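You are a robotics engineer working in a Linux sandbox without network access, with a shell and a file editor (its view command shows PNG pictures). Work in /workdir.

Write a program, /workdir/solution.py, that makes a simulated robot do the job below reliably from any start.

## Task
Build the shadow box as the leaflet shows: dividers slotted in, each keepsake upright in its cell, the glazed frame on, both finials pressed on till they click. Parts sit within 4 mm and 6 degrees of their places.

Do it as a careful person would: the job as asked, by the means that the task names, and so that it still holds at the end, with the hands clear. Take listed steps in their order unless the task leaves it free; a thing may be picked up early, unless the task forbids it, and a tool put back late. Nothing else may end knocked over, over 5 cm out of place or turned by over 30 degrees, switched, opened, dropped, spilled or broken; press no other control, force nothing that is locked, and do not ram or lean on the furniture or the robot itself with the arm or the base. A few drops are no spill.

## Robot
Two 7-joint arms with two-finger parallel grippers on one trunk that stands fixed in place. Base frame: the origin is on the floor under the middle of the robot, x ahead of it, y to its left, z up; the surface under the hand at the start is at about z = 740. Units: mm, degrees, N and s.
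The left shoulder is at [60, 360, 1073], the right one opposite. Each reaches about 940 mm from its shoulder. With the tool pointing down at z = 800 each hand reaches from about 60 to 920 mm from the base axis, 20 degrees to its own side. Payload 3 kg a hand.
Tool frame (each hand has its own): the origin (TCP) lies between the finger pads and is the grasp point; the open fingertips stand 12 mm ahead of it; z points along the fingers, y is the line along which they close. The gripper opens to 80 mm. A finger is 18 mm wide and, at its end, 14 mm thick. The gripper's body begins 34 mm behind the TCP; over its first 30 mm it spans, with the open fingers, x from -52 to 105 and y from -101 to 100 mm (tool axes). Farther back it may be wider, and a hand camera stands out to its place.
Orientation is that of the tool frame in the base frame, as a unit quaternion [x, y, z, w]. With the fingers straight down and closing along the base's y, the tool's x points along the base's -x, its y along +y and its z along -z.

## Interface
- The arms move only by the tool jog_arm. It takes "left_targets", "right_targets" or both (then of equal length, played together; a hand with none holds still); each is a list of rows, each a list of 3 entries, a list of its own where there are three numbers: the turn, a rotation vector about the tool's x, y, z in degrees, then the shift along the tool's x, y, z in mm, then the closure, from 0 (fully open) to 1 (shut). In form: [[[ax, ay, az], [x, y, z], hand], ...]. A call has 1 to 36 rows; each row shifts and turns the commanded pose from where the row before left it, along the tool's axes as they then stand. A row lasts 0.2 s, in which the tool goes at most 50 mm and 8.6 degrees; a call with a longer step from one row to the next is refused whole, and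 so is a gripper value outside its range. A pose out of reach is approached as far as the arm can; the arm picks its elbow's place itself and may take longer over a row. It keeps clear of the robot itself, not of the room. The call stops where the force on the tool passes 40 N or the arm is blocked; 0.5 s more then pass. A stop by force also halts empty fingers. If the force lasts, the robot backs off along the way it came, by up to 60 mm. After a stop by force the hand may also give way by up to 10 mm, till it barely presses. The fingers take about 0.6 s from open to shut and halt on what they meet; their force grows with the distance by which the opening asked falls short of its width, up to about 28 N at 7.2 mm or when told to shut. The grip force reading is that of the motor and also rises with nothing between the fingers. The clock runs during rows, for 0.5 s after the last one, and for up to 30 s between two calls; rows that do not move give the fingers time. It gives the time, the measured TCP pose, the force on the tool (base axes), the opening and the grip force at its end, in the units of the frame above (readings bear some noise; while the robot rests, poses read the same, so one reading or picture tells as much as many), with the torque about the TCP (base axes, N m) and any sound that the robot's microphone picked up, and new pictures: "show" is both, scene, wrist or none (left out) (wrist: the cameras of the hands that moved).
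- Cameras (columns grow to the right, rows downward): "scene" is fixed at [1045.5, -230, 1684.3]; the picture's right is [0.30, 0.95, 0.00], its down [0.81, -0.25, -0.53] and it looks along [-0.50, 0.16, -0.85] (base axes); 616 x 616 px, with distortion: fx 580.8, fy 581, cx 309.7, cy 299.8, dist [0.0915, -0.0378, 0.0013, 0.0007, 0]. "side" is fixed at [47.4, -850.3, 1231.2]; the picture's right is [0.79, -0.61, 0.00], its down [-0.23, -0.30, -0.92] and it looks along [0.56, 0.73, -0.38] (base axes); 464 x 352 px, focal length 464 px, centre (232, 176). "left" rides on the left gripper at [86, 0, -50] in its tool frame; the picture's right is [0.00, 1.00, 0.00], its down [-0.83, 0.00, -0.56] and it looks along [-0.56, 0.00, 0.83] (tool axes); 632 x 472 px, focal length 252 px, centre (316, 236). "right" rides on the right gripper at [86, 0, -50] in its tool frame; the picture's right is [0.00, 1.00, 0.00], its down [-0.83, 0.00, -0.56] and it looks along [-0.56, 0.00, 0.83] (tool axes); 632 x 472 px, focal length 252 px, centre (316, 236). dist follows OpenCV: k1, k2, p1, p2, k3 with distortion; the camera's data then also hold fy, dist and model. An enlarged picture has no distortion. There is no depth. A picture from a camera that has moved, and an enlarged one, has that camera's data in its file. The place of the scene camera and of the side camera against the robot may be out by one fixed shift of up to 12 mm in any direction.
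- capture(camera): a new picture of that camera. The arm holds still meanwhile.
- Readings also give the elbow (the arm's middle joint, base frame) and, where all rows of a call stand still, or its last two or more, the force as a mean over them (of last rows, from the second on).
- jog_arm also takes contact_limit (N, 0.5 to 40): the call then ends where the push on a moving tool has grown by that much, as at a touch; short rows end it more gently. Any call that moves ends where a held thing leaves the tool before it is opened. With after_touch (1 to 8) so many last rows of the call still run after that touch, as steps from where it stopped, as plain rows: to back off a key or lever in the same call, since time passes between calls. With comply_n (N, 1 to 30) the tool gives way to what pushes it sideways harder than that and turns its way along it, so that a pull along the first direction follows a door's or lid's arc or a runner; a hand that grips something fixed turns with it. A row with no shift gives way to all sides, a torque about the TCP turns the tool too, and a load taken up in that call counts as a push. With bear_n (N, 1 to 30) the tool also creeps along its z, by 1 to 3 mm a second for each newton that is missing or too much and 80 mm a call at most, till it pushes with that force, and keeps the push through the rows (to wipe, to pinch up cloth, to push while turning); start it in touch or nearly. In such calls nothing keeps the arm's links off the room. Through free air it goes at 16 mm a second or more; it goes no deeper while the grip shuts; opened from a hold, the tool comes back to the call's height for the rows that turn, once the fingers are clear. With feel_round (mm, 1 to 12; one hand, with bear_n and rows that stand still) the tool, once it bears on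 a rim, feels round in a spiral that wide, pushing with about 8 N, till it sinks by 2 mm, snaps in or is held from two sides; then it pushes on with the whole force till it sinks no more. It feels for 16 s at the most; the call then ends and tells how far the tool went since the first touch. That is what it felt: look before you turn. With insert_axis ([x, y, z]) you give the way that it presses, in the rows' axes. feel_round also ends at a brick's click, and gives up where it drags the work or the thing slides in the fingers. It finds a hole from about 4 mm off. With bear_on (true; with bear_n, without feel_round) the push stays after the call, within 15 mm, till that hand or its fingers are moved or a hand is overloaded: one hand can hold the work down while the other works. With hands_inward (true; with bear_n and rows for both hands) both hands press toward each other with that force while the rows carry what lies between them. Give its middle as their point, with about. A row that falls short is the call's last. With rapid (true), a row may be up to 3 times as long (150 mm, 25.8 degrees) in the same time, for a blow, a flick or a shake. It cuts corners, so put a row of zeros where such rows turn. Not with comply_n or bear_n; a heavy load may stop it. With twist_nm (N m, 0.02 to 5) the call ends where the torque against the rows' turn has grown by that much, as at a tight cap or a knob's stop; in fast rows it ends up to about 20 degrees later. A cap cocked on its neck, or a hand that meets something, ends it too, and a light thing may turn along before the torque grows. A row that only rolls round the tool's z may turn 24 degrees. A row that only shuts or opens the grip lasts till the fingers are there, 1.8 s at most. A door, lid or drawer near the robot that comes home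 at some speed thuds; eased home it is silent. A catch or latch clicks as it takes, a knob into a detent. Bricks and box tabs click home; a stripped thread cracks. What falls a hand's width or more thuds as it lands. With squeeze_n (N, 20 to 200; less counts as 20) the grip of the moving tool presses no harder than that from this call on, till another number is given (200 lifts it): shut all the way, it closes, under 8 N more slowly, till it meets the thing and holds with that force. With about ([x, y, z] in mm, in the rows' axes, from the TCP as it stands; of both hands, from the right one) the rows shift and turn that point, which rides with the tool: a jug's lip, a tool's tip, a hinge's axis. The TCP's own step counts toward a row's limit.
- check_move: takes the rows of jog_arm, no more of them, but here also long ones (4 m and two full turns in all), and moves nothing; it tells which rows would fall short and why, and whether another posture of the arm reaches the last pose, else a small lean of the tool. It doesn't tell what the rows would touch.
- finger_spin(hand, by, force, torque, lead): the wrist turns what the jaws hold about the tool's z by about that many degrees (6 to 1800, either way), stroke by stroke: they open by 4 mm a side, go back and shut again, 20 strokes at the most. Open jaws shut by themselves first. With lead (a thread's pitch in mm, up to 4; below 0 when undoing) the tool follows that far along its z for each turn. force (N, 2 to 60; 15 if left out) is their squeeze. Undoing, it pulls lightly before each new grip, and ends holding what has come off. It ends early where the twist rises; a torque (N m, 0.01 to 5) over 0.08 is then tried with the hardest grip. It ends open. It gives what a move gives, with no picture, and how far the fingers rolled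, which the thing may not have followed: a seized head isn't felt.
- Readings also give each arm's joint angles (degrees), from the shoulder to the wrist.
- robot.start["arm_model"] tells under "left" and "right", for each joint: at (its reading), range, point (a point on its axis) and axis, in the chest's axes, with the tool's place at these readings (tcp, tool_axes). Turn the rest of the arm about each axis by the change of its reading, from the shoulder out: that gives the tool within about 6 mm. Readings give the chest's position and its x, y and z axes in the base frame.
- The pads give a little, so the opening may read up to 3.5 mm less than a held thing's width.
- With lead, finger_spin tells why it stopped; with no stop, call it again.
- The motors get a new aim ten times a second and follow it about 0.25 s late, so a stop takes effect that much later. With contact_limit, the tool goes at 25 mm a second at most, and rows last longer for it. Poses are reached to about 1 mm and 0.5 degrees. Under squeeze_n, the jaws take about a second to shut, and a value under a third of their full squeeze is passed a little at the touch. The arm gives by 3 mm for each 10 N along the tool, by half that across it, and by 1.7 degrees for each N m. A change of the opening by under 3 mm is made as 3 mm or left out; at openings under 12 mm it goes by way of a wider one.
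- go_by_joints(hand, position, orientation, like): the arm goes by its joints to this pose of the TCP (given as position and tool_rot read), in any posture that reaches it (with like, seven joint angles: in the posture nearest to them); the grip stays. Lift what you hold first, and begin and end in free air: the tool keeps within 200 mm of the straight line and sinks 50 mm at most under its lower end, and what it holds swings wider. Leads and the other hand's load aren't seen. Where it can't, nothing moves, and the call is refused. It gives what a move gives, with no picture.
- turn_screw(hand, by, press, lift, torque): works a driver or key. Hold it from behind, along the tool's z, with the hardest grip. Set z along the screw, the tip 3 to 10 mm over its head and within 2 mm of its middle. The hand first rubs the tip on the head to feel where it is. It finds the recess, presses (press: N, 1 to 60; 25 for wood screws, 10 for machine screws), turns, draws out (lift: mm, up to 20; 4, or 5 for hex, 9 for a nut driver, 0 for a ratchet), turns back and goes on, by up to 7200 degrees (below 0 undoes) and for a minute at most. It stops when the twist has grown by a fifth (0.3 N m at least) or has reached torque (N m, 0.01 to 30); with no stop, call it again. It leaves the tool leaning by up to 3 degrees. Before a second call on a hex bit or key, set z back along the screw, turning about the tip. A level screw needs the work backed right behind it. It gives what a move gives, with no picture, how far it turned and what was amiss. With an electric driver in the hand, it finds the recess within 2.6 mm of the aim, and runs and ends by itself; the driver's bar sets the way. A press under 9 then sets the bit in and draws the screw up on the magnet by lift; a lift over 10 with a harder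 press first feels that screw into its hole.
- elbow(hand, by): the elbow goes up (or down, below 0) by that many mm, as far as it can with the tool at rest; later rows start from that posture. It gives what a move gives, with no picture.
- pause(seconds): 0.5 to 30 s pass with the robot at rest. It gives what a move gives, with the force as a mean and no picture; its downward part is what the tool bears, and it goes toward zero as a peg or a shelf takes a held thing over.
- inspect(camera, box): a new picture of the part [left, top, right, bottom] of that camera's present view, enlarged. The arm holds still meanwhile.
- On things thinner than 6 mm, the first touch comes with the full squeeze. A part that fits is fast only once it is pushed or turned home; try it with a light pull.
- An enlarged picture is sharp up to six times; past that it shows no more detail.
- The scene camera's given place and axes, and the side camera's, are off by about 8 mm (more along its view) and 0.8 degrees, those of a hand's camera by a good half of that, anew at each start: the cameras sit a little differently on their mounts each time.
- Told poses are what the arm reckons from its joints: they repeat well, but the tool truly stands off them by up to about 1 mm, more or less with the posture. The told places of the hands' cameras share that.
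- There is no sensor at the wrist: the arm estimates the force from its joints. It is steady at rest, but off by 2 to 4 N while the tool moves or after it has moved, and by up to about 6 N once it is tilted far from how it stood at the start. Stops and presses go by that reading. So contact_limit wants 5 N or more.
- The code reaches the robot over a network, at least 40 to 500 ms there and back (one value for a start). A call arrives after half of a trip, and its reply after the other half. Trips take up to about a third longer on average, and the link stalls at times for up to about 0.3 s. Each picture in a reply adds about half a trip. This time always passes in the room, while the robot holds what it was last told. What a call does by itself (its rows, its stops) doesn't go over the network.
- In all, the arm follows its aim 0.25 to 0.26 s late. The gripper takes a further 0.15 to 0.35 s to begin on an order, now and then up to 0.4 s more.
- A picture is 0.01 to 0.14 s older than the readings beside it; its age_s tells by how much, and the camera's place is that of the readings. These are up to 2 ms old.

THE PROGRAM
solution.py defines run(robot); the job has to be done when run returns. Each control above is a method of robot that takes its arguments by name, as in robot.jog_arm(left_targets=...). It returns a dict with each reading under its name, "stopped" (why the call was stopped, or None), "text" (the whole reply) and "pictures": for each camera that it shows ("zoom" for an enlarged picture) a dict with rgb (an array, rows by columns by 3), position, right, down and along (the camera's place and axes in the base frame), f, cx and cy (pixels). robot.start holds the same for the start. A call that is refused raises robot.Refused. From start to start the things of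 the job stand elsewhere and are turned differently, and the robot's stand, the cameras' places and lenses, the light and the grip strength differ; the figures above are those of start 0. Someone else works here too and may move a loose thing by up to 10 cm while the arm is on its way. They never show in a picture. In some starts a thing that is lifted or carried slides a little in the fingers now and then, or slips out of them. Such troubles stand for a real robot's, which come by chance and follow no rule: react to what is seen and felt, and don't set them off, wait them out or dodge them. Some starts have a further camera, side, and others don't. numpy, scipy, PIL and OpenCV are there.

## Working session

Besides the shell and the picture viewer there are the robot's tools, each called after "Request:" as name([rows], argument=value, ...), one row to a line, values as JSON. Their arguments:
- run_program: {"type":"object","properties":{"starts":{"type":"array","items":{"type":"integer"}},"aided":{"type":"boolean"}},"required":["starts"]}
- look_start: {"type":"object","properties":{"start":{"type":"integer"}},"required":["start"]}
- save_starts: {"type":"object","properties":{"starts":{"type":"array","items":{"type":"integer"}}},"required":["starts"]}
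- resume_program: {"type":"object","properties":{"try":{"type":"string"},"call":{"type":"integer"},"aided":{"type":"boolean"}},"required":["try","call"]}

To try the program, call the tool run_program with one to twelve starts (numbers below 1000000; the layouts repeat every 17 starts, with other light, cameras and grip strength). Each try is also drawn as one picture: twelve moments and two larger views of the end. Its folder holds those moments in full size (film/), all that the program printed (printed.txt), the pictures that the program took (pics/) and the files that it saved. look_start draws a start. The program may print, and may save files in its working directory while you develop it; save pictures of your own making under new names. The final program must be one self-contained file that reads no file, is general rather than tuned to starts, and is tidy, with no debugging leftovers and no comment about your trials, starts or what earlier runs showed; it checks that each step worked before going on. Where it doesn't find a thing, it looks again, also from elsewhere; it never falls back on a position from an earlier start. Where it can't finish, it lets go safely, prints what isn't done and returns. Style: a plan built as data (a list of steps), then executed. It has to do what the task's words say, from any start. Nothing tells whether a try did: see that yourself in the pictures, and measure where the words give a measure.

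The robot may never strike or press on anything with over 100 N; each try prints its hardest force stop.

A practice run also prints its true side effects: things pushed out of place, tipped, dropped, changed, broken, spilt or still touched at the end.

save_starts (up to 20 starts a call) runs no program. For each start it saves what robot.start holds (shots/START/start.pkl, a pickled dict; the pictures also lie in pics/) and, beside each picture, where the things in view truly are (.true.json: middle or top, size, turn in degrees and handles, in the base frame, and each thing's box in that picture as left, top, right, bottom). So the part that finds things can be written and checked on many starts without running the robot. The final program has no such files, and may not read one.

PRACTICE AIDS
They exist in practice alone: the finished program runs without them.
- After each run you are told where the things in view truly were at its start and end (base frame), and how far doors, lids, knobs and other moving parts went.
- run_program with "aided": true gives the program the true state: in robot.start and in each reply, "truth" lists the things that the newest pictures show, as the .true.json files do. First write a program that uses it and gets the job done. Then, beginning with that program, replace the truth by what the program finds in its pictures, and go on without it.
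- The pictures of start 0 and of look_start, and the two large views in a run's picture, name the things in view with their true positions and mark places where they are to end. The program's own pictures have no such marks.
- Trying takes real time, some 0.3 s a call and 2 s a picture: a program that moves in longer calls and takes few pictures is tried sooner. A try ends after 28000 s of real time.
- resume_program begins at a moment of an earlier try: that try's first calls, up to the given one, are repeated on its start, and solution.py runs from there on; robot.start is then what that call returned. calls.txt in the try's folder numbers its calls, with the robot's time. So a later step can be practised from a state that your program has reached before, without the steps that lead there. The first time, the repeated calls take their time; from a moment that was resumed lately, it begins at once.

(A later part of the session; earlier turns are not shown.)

Request:
run_program(starts=[37,40,41,50,42,43,44,45,46,47,49], aided=true)

```text
start 37: the program ran to its end; ended at 143 s after 161 calls; force stops 0; side effects: none; picture: runs/013_start37/film.png
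truly, at the start (base frame, mm): shadow box case middle [639.0, -80.0, 774.0], turned 179.0 degrees; long teal divider middle [644.0, 220.0, 766.0], turned -90.0 degrees; short yellow divider middle [712.0, 220.0, 766.0], turned -90.0 degrees; long teal divider middle [678.0, 220.0, 766.0], turned -90.0 degrees; short yellow divider middle [746.0, 220.0, 766.0], turned -90.0 degrees; red cotton reel middle [438.0, -140.0, 760.0], turned -33.0 degrees; white watch face middle [504.0, 171.0, 753.0], turned 36.0 degrees; tiny green ink bottle middle [567.0, 186.0, 760.0], turned 102.0 degrees; orange toadstool middle [493.0, 250.0, 761.0], turned 81.0 degrees; pink cast rose middle [490.0, -190.0, 757.0], turned -90.0 degrees; blue thimble middle [516.0, 348.0, 759.0], turned 118.0 degrees; gold cog middle [508.0, -270.0, 754.0], turned 134.0 degrees; purple china knob middle [477.0, 9.0, 759.0], turned -134.0 degrees; small brown nest middle [442.0, 187.0, 760.0], turned -21.0 degrees; glazed gold frame middle [674.0, -404.0, 754.0], turned 174.0 degrees; black finial middle [452.0, -73.0, 756.0], turned 163.0 degrees
truly, at the end (base frame, mm): shadow box case middle [639.0, -80.0, 774.0], turned 179.0 degrees; long teal divider middle [644.0, 220.0, 766.0], turned -90.0 degrees; short yellow divider middle [712.0, 220.0, 766.0], turned -90.0 degrees; long teal divider middle [678.0, 220.0, 766.0], turned -90.0 degrees; short yellow divider middle [746.0, 220.0, 766.0], turned -90.0 degrees; red cotton reel middle [438.0, -140.0, 760.0], turned -33.0 degrees; white watch face middle [504.0, 171.0, 753.0], turned 36.0 degrees; tiny green ink bottle middle [567.0, 186.0, 760.0], turned 102.0 degrees; orange toadstool middle [493.0, 250.0, 761.0], turned 81.0 degrees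; pink cast rose middle [490.0, -190.0, 757.0], turned -90.0 degrees; blue thimble middle [516.0, 348.0, 759.0], turned 118.0 degrees; gold cog middle [508.0, -270.0, 754.0], turned 134.0 degrees; purple china knob middle [477.0, 9.0, 759.0], turned -134.0 degrees; small brown nest middle [442.0, 187.0, 760.0], turned -21.0 degrees; glazed gold frame middle [674.0, -404.0, 754.0], turned 174.0 degrees; black finial middle [452.0, -73.0, 756.0], turned 163.0 degrees

start 40: the program ran to its end; ended at 160 s after 161 calls; force stops 0; side effects: none; picture: runs/013_start40/film.png
truly, at the start (base frame, mm): shadow box case middle [500.0, -50.0, 774.0], turned -90.0 degrees; long teal divider middle [494.0, 220.0, 766.0], turned -90.0 degrees; short yellow divider middle [562.0, 220.0, 766.0], turned -90.0 degrees; long teal divider middle [528.0, 220.0, 766.0], turned -90.0 degrees; short yellow divider middle [596.0, 220.0, 766.0], turned -90.0 degrees; red cotton reel middle [315.0, -377.0, 760.0], turned 155.0 degrees; white watch face middle [455.0, 380.0, 750.0], turned -46.0 degrees; tiny green ink bottle middle [254.0, 222.0, 752.0], turned -26.0 degrees; orange toadstool middle [348.0, 338.0, 761.0], turned 159.0 degrees; pink cast rose middle [277.0, -116.0, 753.0], turned 162.0 degrees; blue thimble middle [577.0, 89.0, 759.0], turned 42.0 degrees; gold cog middle [318.0, -38.0, 754.0], turned 88.0 degrees; purple china knob middle [310.0, 124.0, 759.0], turned -148.0 degrees; small brown nest middle [367.0, 222.0, 760.0], turned -79.0 degrees; glazed gold frame middle [510.0, -325.0, 754.0], turned -90.0 degrees; black finial middle [368.0, -141.0, 756.0], turned -93.0 degrees
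truly, at the end (base frame, mm): shadow box case middle [500.0, -50.0, 774.0], turned -90.0 degrees; long teal divider middle [494.0, 220.0, 766.0], turned -90.0 degrees; short yellow divider middle [562.0, 220.0, 766.0], turned -90.0 degrees; long teal divider middle [528.0, 220.0, 766.0], turned -90.0 degrees; short yellow divider middle [596.0, 220.0, 766.0], turned -90.0 degrees; red cotton reel middle [315.0, -377.0, 760.0], turned 155.0 degrees; white watch face middle [455.0, 380.0, 750.0], turned -46.0 degrees; tiny green ink bottle middle [254.0, 222.0, 752.0], turned -26.0 degrees; orange toadstool middle [348.0, 338.0, 761.0], turned 159.0 degrees; pink cast rose middle [277.0, -116.0, 753.0], turned 162.0 degrees; blue thimble middle [577.0, 89.0, 759.0], turned 42.0 degrees; gold cog middle [318.0, -38.0, 754.0], turned 88.0 degrees; purple china knob middle [310.0, 124.0, 759.0], turned -148.0 degrees; small brown nest middle [367.0, 222.0, 760.0], turned -79.0 degrees; glazed gold frame middle [510.0, -325.0, 754.0], turned -90.0 degrees; black finial middle [368.0, -141.0, 756.0], turned -93.0 degrees
   >> ['right hand out of reach, approached as far as the arm can: row 1 (row 1: joint 4 at its end (1 is at t
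   >> ['left hand out of reach, approached as far as the arm can: row 2 (row 2: joint 4 at its end (1 is at th

start 41: the program ran to its end; ended at 219 s after 161 calls; force stops 0; side effects: none; picture: runs/013_start41/film.png
truly, at the start (base frame, mm): shadow box case middle [600.0, 0.0, 774.0], turned -90.0 degrees; long teal divider middle [594.0, 270.0, 766.0], turned -90.0 degrees; short yellow divider middle [662.0, 270.0, 766.0], turned -90.0 degrees; long teal divider middle [628.0, 270.0, 766.0], turned -90.0 degrees; short yellow divider middle [696.0, 270.0, 766.0], turned -90.0 degrees; red cotton reel middle [370.0, 57.0, 756.0], turned -87.0 degrees; white watch face middle [380.0, 293.0, 752.0], turned 73.0 degrees; tiny green ink bottle middle [418.0, 224.0, 760.0], turned -128.0 degrees; orange toadstool middle [433.0, 172.0, 761.0], turned 165.0 degrees; pink cast rose middle [386.0, -335.0, 757.0], turned 98.0 degrees; blue thimble middle [581.0, 446.0, 749.0], turned -1.0 degrees; gold cog middle [646.0, -167.0, 754.0], turned 123.0 degrees; purple china knob middle [510.0, -146.0, 759.0], turned -110.0 degrees; small brown nest middle [523.0, 155.0, 760.0], turned -88.0 degrees; glazed gold frame middle [649.0, -356.0, 754.0], turned -158.0 degrees; black finial middle [427.0, -181.0, 756.0], turned -141.0 degrees
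truly, at the end (base frame, mm): shadow box case middle [600.0, 0.0, 774.0], turned -90.0 degrees; long teal divider middle [594.0, 270.0, 766.0], turned -90.0 degrees; short yellow divider middle [662.0, 270.0, 766.0], turned -90.0 degrees; long teal divider middle [628.0, 270.0, 766.0], turned -90.0 degrees; short yellow divider middle [696.0, 270.0, 766.0], turned -90.0 degrees; red cotton reel middle [370.0, 57.0, 756.0], turned -87.0 degrees; white watch face middle [380.0, 293.0, 752.0], turned 73.0 degrees; tiny green ink bottle middle [418.0, 224.0, 760.0], turned -128.0 degrees; orange toadstool middle [433.0, 172.0, 761.0], turned 165.0 degrees; pink cast rose middle [386.0, -335.0, 757.0], turned 98.0 degrees; blue thimble middle [581.0, 446.0, 749.0], turned -1.0 degrees; gold cog middle [646.0, -167.0, 754.0], turned 123.0 degrees; purple china knob middle [510.0, -146.0, 759.0], turned -110.0 degrees; small brown nest middle [523.0, 155.0, 760.0], turned -88.0 degrees; glazed gold frame middle [649.0, -356.0, 754.0], turned -158.0 degrees; black finial middle [427.0, -181.0, 756.0], turned -141.0 degrees

start 50: the program ran to its end; ended at 195 s after 161 calls; force stops 0; side effects: none; picture: runs/013_start50/film.png
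truly, at the start (base frame, mm): shadow box case middle [750.0, 50.0, 774.0], turned -90.0 degrees; long teal divider middle [744.0, 320.0, 766.0], turned -90.0 degrees; short yellow divider middle [812.0, 320.0, 766.0], turned -90.0 degrees; long teal divider middle [778.0, 320.0, 766.0], turned -90.0 degrees; short yellow divider middle [846.0, 320.0, 766.0], turned -90.0 degrees; red cotton reel middle [543.0, 72.0, 760.0], turned 98.0 degrees; white watch face middle [600.0, 76.0, 753.0], turned -29.0 degrees; tiny green ink bottle middle [524.0, 158.0, 756.0], turned 84.0 degrees; orange toadstool middle [649.0, 528.0, 753.0], turned 1.0 degrees; pink cast rose middle [589.0, -260.0, 757.0], turned -127.0 degrees; blue thimble middle [693.0, 483.0, 751.0], turned -147.0 degrees; gold cog middle [530.0, 285.0, 752.0], turned 103.0 degrees; purple china knob middle [619.0, 275.0, 759.0], turned -149.0 degrees; small brown nest middle [633.0, 355.0, 760.0], turned 93.0 degrees; glazed gold frame middle [760.0, -225.0, 754.0], turned -90.0 degrees; black finial middle [587.0, -23.0, 756.0], turned -44.0 degrees
truly, at the end (base frame, mm): shadow box case middle [750.0, 50.0, 774.0], turned -90.0 degrees; long teal divider middle [744.0, 320.0, 766.0], turned -90.0 degrees; short yellow divider middle [812.0, 320.0, 766.0], turned -90.0 degrees; long teal divider middle [778.0, 320.0, 766.0], turned -90.0 degrees; short yellow divider middle [846.0, 320.0, 766.0], turned -90.0 degrees; red cotton reel middle [543.0, 72.0, 760.0], turned 98.0 degrees; white watch face middle [600.0, 76.0, 753.0], turned -29.0 degrees; tiny green ink bottle middle [524.0, 158.0, 756.0], turned 84.0 degrees; orange toadstool middle [649.0, 528.0, 753.0], turned 1.0 degrees; pink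 cast rose middle [589.0, -260.0, 757.0], turned -127.0 degrees; blue thimble middle [693.0, 483.0, 751.0], turned -147.0 degrees; gold cog middle [530.0, 285.0, 752.0], turned 103.0 degrees; purple china knob middle [619.0, 275.0, 759.0], turned -149.0 degrees; small brown nest middle [633.0, 355.0, 760.0], turned 93.0 degrees; glazed gold frame middle [760.0, -225.0, 754.0], turned -90.0 degrees; black finial middle [587.0, -23.0, 756.0], turned -44.0 degrees

start 42: the program ran to its end; ended at 171 s after 161 calls; force stops 0; side effects: none; picture: runs/013_start42/film.png
truly, at the start (base frame, mm): shadow box case middle [650.0, -50.0, 774.0], turned -90.0 degrees; long teal divider middle [644.0, 220.0, 766.0], turned -90.0 degrees; short yellow divider middle [712.0, 220.0, 766.0], turned -90.0 degrees; long teal divider middle [678.0, 220.0, 766.0], turned -90.0 degrees; short yellow divider middle [746.0, 220.0, 766.0], turned -90.0 degrees; red cotton reel middle [426.0, 29.0, 758.0], turned -137.0 degrees; white watch face middle [541.0, 235.0, 753.0], turned 14.0 degrees; tiny green ink bottle middle [466.0, 187.0, 760.0], turned -132.0 degrees; orange toadstool middle [497.0, 108.0, 761.0], turned -108.0 degrees; pink cast rose middle [436.0, -288.0, 757.0], turned -119.0 degrees; blue thimble middle [457.0, 273.0, 759.0], turned -120.0 degrees; gold cog middle [419.0, -114.0, 750.0], turned 152.0 degrees; purple china knob middle [447.0, -52.0, 759.0], turned -89.0 degrees; small brown nest middle [493.0, 326.0, 760.0], turned 117.0 degrees; glazed gold frame middle [638.0, -349.0, 754.0], turned -4.0 degrees; black finial middle [425.0, -336.0, 748.0], turned 60.0 degrees
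truly, at the end (base frame, mm): shadow box case middle [650.0, -50.0, 774.0], turned -90.0 degrees; long teal divider middle [644.0, 220.0, 766.0], turned -90.0 degrees; short yellow divider middle [712.0, 220.0, 766.0], turned -90.0 degrees; long teal divider middle [678.0, 220.0, 766.0], turned -90.0 degrees; short yellow divider middle [746.0, 220.0, 766.0], turned -90.0 degrees; red cotton reel middle [426.0, 29.0, 758.0], turned -137.0 degrees; white watch face middle [541.0, 235.0, 753.0], turned 14.0 degrees; tiny green ink bottle middle [466.0, 187.0, 760.0], turned -132.0 degrees; orange toadstool middle [497.0, 108.0, 761.0], turned -108.0 degrees; pink cast rose middle [436.0, -288.0, 757.0], turned -119.0 degrees; blue thimble middle [457.0, 273.0, 759.0], turned -120.0 degrees; gold cog middle [419.0, -114.0, 750.0], turned 152.0 degrees; purple china knob middle [447.0, -52.0, 759.0], turned -89.0 degrees; small brown nest middle [493.0, 326.0, 760.0], turned 117.0 degrees; glazed gold frame middle [638.0, -349.0, 754.0], turned -4.0 degrees; black finial middle [425.0, -336.0, 748.0], turned 60.0 degrees

start 43: the program ran to its end; ended at 134 s after 161 calls; force stops 0; side effects: none; picture: runs/013_start43/film.png
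truly, at the start (base frame, mm): shadow box case middle [649.0, 0.0, 774.0], turned -90.0 degrees; long teal divider middle [644.0, 270.0, 766.0], turned -90.0 degrees; short yellow divider middle [712.0, 270.0, 766.0], turned -90.0 degrees; long teal divider middle [678.0, 270.0, 766.0], turned -90.0 degrees; short yellow divider middle [746.0, 270.0, 766.0], turned -90.0 degrees; red cotton reel middle [490.0, -70.0, 760.0], turned -90.0 degrees; white watch face middle [501.0, 303.0, 753.0], turned 93.0 degrees; tiny green ink bottle middle [540.0, 395.0, 760.0], turned 80.0 degrees; orange toadstool middle [659.0, 403.0, 761.0], turned 79.0 degrees; pink cast rose middle [420.0, -25.0, 749.0], turned 149.0 degrees; blue thimble middle [422.0, 164.0, 751.0], turned -88.0 degrees; gold cog middle [444.0, 62.0, 754.0], turned 139.0 degrees; purple china knob middle [463.0, -167.0, 759.0], turned 104.0 degrees; small brown nest middle [481.0, 200.0, 760.0], turned 103.0 degrees; glazed gold frame middle [660.0, -275.0, 754.0], turned -90.0 degrees; black finial middle [613.0, -130.0, 756.0], turned 179.0 degrees
truly, at the end (base frame, mm): shadow box case middle [649.0, 0.0, 774.0], turned -90.0 degrees; long teal divider middle [644.0, 270.0, 766.0], turned -90.0 degrees; short yellow divider middle [712.0, 270.0, 766.0], turned -90.0 degrees; long teal divider middle [678.0, 270.0, 766.0], turned -90.0 degrees; short yellow divider middle [746.0, 270.0, 766.0], turned -90.0 degrees; red cotton reel middle [490.0, -70.0, 760.0], turned -90.0 degrees; white watch face middle [501.0, 303.0, 753.0], turned 93.0 degrees; tiny green ink bottle middle [540.0, 395.0, 760.0], turned 80.0 degrees; orange toadstool middle [659.0, 403.0, 761.0], turned 79.0 degrees; pink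 cast rose middle [420.0, -25.0, 749.0], turned 149.0 degrees; blue thimble middle [422.0, 164.0, 751.0], turned -88.0 degrees; gold cog middle [444.0, 62.0, 754.0], turned 139.0 degrees; purple china knob middle [463.0, -167.0, 759.0], turned 104.0 degrees; small brown nest middle [481.0, 200.0, 760.0], turned 103.0 degrees; glazed gold frame middle [660.0, -275.0, 754.0], turned -90.0 degrees; black finial middle [613.0, -130.0, 756.0], turned 179.0 degrees

start 44: the program ran to its end; ended at 202 s after 161 calls; force stops 0; side effects: none; picture: runs/013_start44/film.png
truly, at the start (base frame, mm): shadow box case middle [549.0, 0.0, 774.0], turned -90.0 degrees; long teal divider middle [544.0, 270.0, 766.0], turned -90.0 degrees; short yellow divider middle [612.0, 270.0, 766.0], turned -90.0 degrees; long teal divider middle [578.0, 270.0, 766.0], turned -90.0 degrees; short yellow divider middle [646.0, 270.0, 766.0], turned -90.0 degrees; red cotton reel middle [324.0, -238.0, 757.0], turned 108.0 degrees; white watch face middle [426.0, 231.0, 753.0], turned -76.0 degrees; tiny green ink bottle middle [398.0, 411.0, 760.0], turned -159.0 degrees; orange toadstool middle [405.0, 299.0, 761.0], turned 177.0 degrees; pink cast rose middle [414.0, -343.0, 757.0], turned -35.0 degrees; blue thimble middle [453.0, 360.0, 759.0], turned 41.0 degrees; gold cog middle [325.0, 46.0, 751.0], turned -32.0 degrees; purple china knob middle [408.0, 159.0, 759.0], turned -41.0 degrees; small brown nest middle [343.0, 301.0, 760.0], turned -34.0 degrees; glazed gold frame middle [560.0, -275.0, 754.0], turned -90.0 degrees; black finial middle [349.0, -327.0, 756.0], turned 26.0 degrees
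truly, at the end (base frame, mm): shadow box case middle [549.0, 0.0, 774.0], turned -90.0 degrees; long teal divider middle [544.0, 270.0, 766.0], turned -90.0 degrees; short yellow divider middle [612.0, 270.0, 766.0], turned -90.0 degrees; long teal divider middle [578.0, 270.0, 766.0], turned -90.0 degrees; short yellow divider middle [646.0, 270.0, 766.0], turned -90.0 degrees; red cotton reel middle [324.0, -238.0, 757.0], turned 108.0 degrees; white watch face middle [426.0, 231.0, 753.0], turned -76.0 degrees; tiny green ink bottle middle [398.0, 411.0, 760.0], turned -159.0 degrees; orange toadstool middle [405.0, 299.0, 761.0], turned 177.0 degrees; pink cast rose middle [414.0, -343.0, 757.0], turned -35.0 degrees; blue thimble middle [453.0, 360.0, 759.0], turned 41.0 degrees; gold cog middle [325.0, 46.0, 751.0], turned -32.0 degrees; purple china knob middle [408.0, 159.0, 759.0], turned -41.0 degrees; small brown nest middle [343.0, 301.0, 760.0], turned -34.0 degrees; glazed gold frame middle [560.0, -275.0, 754.0], turned -90.0 degrees; black finial middle [349.0, -327.0, 756.0], turned 26.0 degrees

start 45: the program ran to its end; ended at 177 s after 161 calls; force stops 0; side effects: none; picture: runs/013_start45/film.png
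truly, at the start (base frame, mm): shadow box case middle [550.0, -50.0, 774.0], turned -90.0 degrees; long teal divider middle [544.0, 220.0, 766.0], turned -90.0 degrees; short yellow divider middle [612.0, 220.0, 766.0], turned -90.0 degrees; long teal divider middle [578.0, 220.0, 766.0], turned -90.0 degrees; short yellow divider middle [646.0, 220.0, 766.0], turned -90.0 degrees; red cotton reel middle [325.0, -267.0, 757.0], turned 97.0 degrees; white watch face middle [361.0, 153.0, 753.0], turned -153.0 degrees; tiny green ink bottle middle [391.0, -1.0, 760.0], turned -13.0 degrees; orange toadstool middle [521.0, 353.0, 761.0], turned -159.0 degrees; pink cast rose middle [343.0, -53.0, 757.0], turned -156.0 degrees; blue thimble middle [387.0, 284.0, 759.0], turned -58.0 degrees; gold cog middle [447.0, 169.0, 754.0], turned 52.0 degrees; purple china knob middle [337.0, 47.0, 759.0], turned 90.0 degrees; small brown nest middle [437.0, 336.0, 760.0], turned 109.0 degrees; glazed gold frame middle [560.0, -325.0, 754.0], turned -90.0 degrees; black finial middle [372.0, -147.0, 756.0], turned 91.0 degrees
truly, at the end (base frame, mm): shadow box case middle [550.0, -50.0, 774.0], turned -90.0 degrees; long teal divider middle [544.0, 220.0, 766.0], turned -90.0 degrees; short yellow divider middle [612.0, 220.0, 766.0], turned -90.0 degrees; long teal divider middle [578.0, 220.0, 766.0], turned -90.0 degrees; short yellow divider middle [646.0, 220.0, 766.0], turned -90.0 degrees; red cotton reel middle [325.0, -267.0, 757.0], turned 97.0 degrees; white watch face middle [361.0, 153.0, 753.0], turned -153.0 degrees; tiny green ink bottle middle [391.0, -1.0, 760.0], turned -13.0 degrees; orange toadstool middle [521.0, 353.0, 761.0], turned -159.0 degrees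; pink cast rose middle [343.0, -53.0, 757.0], turned -156.0 degrees; blue thimble middle [387.0, 284.0, 759.0], turned -58.0 degrees; gold cog middle [447.0, 169.0, 754.0], turned 52.0 degrees; purple china knob middle [337.0, 47.0, 759.0], turned 90.0 degrees; small brown nest middle [437.0, 336.0, 760.0], turned 109.0 degrees; glazed gold frame middle [560.0, -325.0, 754.0], turned -90.0 degrees; black finial middle [372.0, -147.0, 756.0], turned 91.0 degrees

start 46: the program ran to its end; ended at 187 s after 161 calls; force stops 0; side effects: none; picture: runs/013_start46/film.png
truly, at the start (base frame, mm): shadow box case middle [500.0, 0.0, 774.0], turned -90.0 degrees; long teal divider middle [494.0, 270.0, 766.0], turned -90.0 degrees; short yellow divider middle [562.0, 270.0, 766.0], turned -90.0 degrees; long teal divider middle [528.0, 270.0, 766.0], turned -90.0 degrees; short yellow divider middle [596.0, 270.0, 766.0], turned -90.0 degrees; red cotton reel middle [287.0, 45.0, 760.0], turned -84.0 degrees; white watch face middle [310.0, 122.0, 753.0], turned -96.0 degrees; tiny green ink bottle middle [507.0, 431.0, 756.0], turned 13.0 degrees; orange toadstool middle [373.0, 396.0, 761.0], turned 35.0 degrees; pink cast rose middle [308.0, -95.0, 757.0], turned -170.0 degrees; blue thimble middle [318.0, 263.0, 759.0], turned 176.0 degrees; gold cog middle [357.0, 314.0, 754.0], turned -165.0 degrees; purple china knob middle [411.0, 183.0, 759.0], turned -5.0 degrees; small brown nest middle [569.0, 403.0, 760.0], turned 20.0 degrees; glazed gold frame middle [510.0, -275.0, 754.0], turned -90.0 degrees; black finial middle [355.0, 0.0, 756.0], turned 108.0 degrees
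truly, at the end (base frame, mm): shadow box case middle [500.0, 0.0, 774.0], turned -90.0 degrees; long teal divider middle [494.0, 270.0, 766.0], turned -90.0 degrees; short yellow divider middle [562.0, 270.0, 766.0], turned -90.0 degrees; long teal divider middle [528.0, 270.0, 766.0], turned -90.0 degrees; short yellow divider middle [596.0, 270.0, 766.0], turned -90.0 degrees; red cotton reel middle [287.0, 45.0, 760.0], turned -84.0 degrees; white watch face middle [310.0, 122.0, 753.0], turned -96.0 degrees; tiny green ink bottle middle [507.0, 431.0, 756.0], turned 13.0 degrees; orange toadstool middle [373.0, 396.0, 761.0], turned 35.0 degrees; pink cast rose middle [308.0, -95.0, 757.0], turned -170.0 degrees; blue thimble middle [318.0, 263.0, 759.0], turned 176.0 degrees; gold cog middle [357.0, 314.0, 754.0], turned -165.0 degrees; purple china knob middle [411.0, 183.0, 759.0], turned -5.0 degrees; small brown nest middle [569.0, 403.0, 760.0], turned 20.0 degrees; glazed gold frame middle [510.0, -275.0, 754.0], turned -90.0 degrees; black finial middle [355.0, 0.0, 756.0], turned 108.0 degrees

start 47: the program ran to its end; ended at 133 s after 161 calls; force stops 0; side effects: none; picture: runs/013_start47/film.png
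truly, at the start (base frame, mm): shadow box case middle [699.0, 0.0, 774.0], turned -90.0 degrees; long teal divider middle [694.0, 270.0, 766.0], turned -90.0 degrees; short yellow divider middle [762.0, 270.0, 766.0], turned -90.0 degrees; long teal divider middle [728.0, 270.0, 766.0], turned -90.0 degrees; short yellow divider middle [796.0, 270.0, 766.0], turned -90.0 degrees; red cotton reel middle [476.0, -135.0, 758.0], turned 108.0 degrees; white watch face middle [616.0, 162.0, 753.0], turned 162.0 degrees; tiny green ink bottle middle [577.0, 325.0, 760.0], turned -152.0 degrees; orange toadstool middle [638.0, 351.0, 761.0], turned 25.0 degrees; pink cast rose middle [476.0, -227.0, 753.0], turned 171.0 degrees; blue thimble middle [731.0, 412.0, 759.0], turned -4.0 degrees; gold cog middle [630.0, 244.0, 754.0], turned -176.0 degrees; purple china knob middle [640.0, -215.0, 759.0], turned -176.0 degrees; small brown nest middle [473.0, 111.0, 756.0], turned -85.0 degrees; glazed gold frame middle [717.0, -370.0, 754.0], turned 14.0 degrees; black finial middle [471.0, -46.0, 748.0], turned -2.0 degrees
truly, at the end (base frame, mm): shadow box case middle [699.0, 0.0, 774.0], turned -90.0 degrees; long teal divider middle [694.0, 270.0, 766.0], turned -90.0 degrees; short yellow divider middle [762.0, 270.0, 766.0], turned -90.0 degrees; long teal divider middle [728.0, 270.0, 766.0], turned -90.0 degrees; short yellow divider middle [796.0, 270.0, 766.0], turned -90.0 degrees; red cotton reel middle [476.0, -135.0, 758.0], turned 108.0 degrees; white watch face middle [616.0, 162.0, 753.0], turned 162.0 degrees; tiny green ink bottle middle [577.0, 325.0, 760.0], turned -152.0 degrees; orange toadstool middle [638.0, 351.0, 761.0], turned 25.0 degrees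; pink cast rose middle [476.0, -227.0, 753.0], turned 171.0 degrees; blue thimble middle [731.0, 412.0, 759.0], turned -4.0 degrees; gold cog middle [630.0, 244.0, 754.0], turned -176.0 degrees; purple china knob middle [640.0, -215.0, 759.0], turned -176.0 degrees; small brown nest middle [473.0, 111.0, 756.0], turned -85.0 degrees; glazed gold frame middle [717.0, -370.0, 754.0], turned 14.0 degrees; black finial middle [471.0, -46.0, 748.0], turned -2.0 degrees

start 49: the program ran to its end; ended at 187 s after 161 calls; force stops 0; side effects: none; picture: runs/013_start49/film.png
truly, at the start (base frame, mm): shadow box case middle [750.0, -50.0, 774.0], turned -90.0 degrees; long teal divider middle [744.0, 220.0, 766.0], turned -90.0 degrees; short yellow divider middle [812.0, 220.0, 766.0], turned -90.0 degrees; long teal divider middle [778.0, 220.0, 766.0], turned -90.0 degrees; short yellow divider middle [846.0, 220.0, 766.0], turned -90.0 degrees; red cotton reel middle [595.0, 133.0, 760.0], turned -78.0 degrees; white watch face middle [594.0, 308.0, 753.0], turned -47.0 degrees; tiny green ink bottle middle [522.0, 113.0, 756.0], turned 82.0 degrees; orange toadstool middle [580.0, 248.0, 761.0], turned -15.0 degrees; pink cast rose middle [605.0, 80.0, 757.0], turned -5.0 degrees; blue thimble middle [630.0, 249.0, 759.0], turned -50.0 degrees; gold cog middle [565.0, 4.0, 754.0], turned 45.0 degrees; purple china knob middle [522.0, -300.0, 755.0], turned -83.0 degrees; small brown nest middle [677.0, 302.0, 760.0], turned -86.0 degrees; glazed gold frame middle [741.0, -386.0, 754.0], turned -102.0 degrees; black finial middle [751.0, -186.0, 756.0], turned -179.0 degrees
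truly, at the end (base frame, mm): shadow box case middle [750.0, -50.0, 774.0], turned -90.0 degrees; long teal divider middle [744.0, 220.0, 766.0], turned -90.0 degrees; short yellow divider middle [812.0, 220.0, 766.0], turned -90.0 degrees; long teal divider middle [778.0, 220.0, 766.0], turned -90.0 degrees; short yellow divider middle [846.0, 220.0, 766.0], turned -90.0 degrees; red cotton reel middle [595.0, 133.0, 760.0], turned -78.0 degrees; white watch face middle [594.0, 308.0, 753.0], turned -47.0 degrees; tiny green ink bottle middle [522.0, 113.0, 756.0], turned 82.0 degrees; orange toadstool middle [580.0, 248.0, 761.0], turned -15.0 degrees; pink cast rose middle [605.0, 80.0, 757.0], turned -5.0 degrees; blue thimble middle [630.0, 249.0, 759.0], turned -50.0 degrees; gold cog middle [565.0, 4.0, 754.0], turned 45.0 degrees; purple china knob middle [522.0, -300.0, 755.0], turned -83.0 degrees; small brown nest middle [677.0, 302.0, 760.0], turned -86.0 degrees; glazed gold frame middle [741.0, -386.0, 754.0], turned -102.0 degrees; black finial middle [751.0, -186.0, 756.0], turned -179.0 degrees
   >> ['left hand out of reach, approached as far as the arm can: row 1 (row 1: the arm is stretched; short by
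```

```bash
cd /workdir && cat > dev/data.py <<'EOF'
import pickle, glob, numpy as np, cv2
STARTS = [37, 40, 41, 50, 42, 43, 44, 45, 46, 47, 49]
def load(s, run='013'):
    L = pickle.load(open(f'/workdir/runs/{run}_start{s}/log.pkl', 'rb'))
    for k, v in L.items():
        if k != 'T': v['pic']['rgb'] = cv2.imdecode(v['pic'].pop('png'), 1)
    return L
def sheet(path, ims, cols, w, labels=None, flip=True):
    out = []
    for k, i in enumerate(ims):
        i = np.ascontiguousarray(i[::-1, ::-1] if flip else i)
        if i.ndim == 2: i = np.dstack([i] * 3)
        i = cv2.resize(np.clip(i, 0, 255).astype(np.uint8), (w, round(w * i.shape[0] / i.shape[1])), interpolation=cv2.INTER_AREA)
        if labels: cv2.putText(i, str(labels[k]), (2, 11), 0, 0.38, (255, 255, 0), 1)
        out.append(i)
    H = max(i.shape[0] for i in out); out = [np.pad(i, ((0, H - i.shape[0]), (0, 0), (0, 0))) for i in out]
    while len(out) % cols: out.append(out[0] * 0)
    cv2.imwrite(path, np.vstack([np.hstack(out[k:k + cols]) for k in range(0, len(out), cols)])[:, :, ::-1])
EOF
python3 - <<'EOF'
import sys; sys.path.insert(0,'dev')
from data import *
Ls={s:load(s) for s in STARTS}
print([k for k in Ls[37]])
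sheet('view/a.png',[Ls[s]['leafz']['pic']['rgb'] for s in STARTS],4,480,STARTS)
ims=[];lab=[]
for s in STARTS:
    for n in ['bottle','face','reel','thimble','rose','toadstool','nest','knob','cog','finial']:
        k=[k for k in Ls[s] if k.startswith(n) and k.endswith('_1')][0]
        t=Ls[s]['T'][k[:-2]]
        ims.append(Ls[s][k]['pic']['rgb'][:,80:552]); lab.append(f"{s} t{t['tilt']}")
sheet('view/b.png',ims,10,160,lab)
EOF
```

```text
['sv0_left', 'sv0_right', 'sv1_right', 'sv1_left', 'leaf', 'leafz', 'cal0_right', 'cal1_right', 'cal2_right', 'cal3_right', 'cal4_right', 'reel5_w', 'reel5_0', 'reel5_1', 'reel5_2', 'rose9_w', 'rose9_0', 'rose9_1', 'rose9_2', 'cog11_w', 'cog11_0', 'cog11_1', 'cog11_2', 'frame14_0', 'finial15_w', 'finial15_0', 'finial15_1', 'finial15_2', 'cal0_left', 'cal1_left', 'cal2_left', 'cal3_left', 'cal4_left', 'divider1_0', 'divider2_0', 'divider4_0', 'face6_w', 'face6_0', 'face6_1', 'face6_2', 'bottle7_w', 'bottle7_0', 'bottle7_1', 'bottle7_2', 'toadstool8_w', 'toadstool8_0', 'toadstool8_1', 'toadstool8_2', 'thimble10_w', 'thimble10_0', 'thimble10_1', 'thimble10_2', 'knob12_w', 'knob12_0', 'knob12_1', 'knob12_2', 'nest13_w', 'nest13_0', 'nest13_1', 'nest13_2', 'T']
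```

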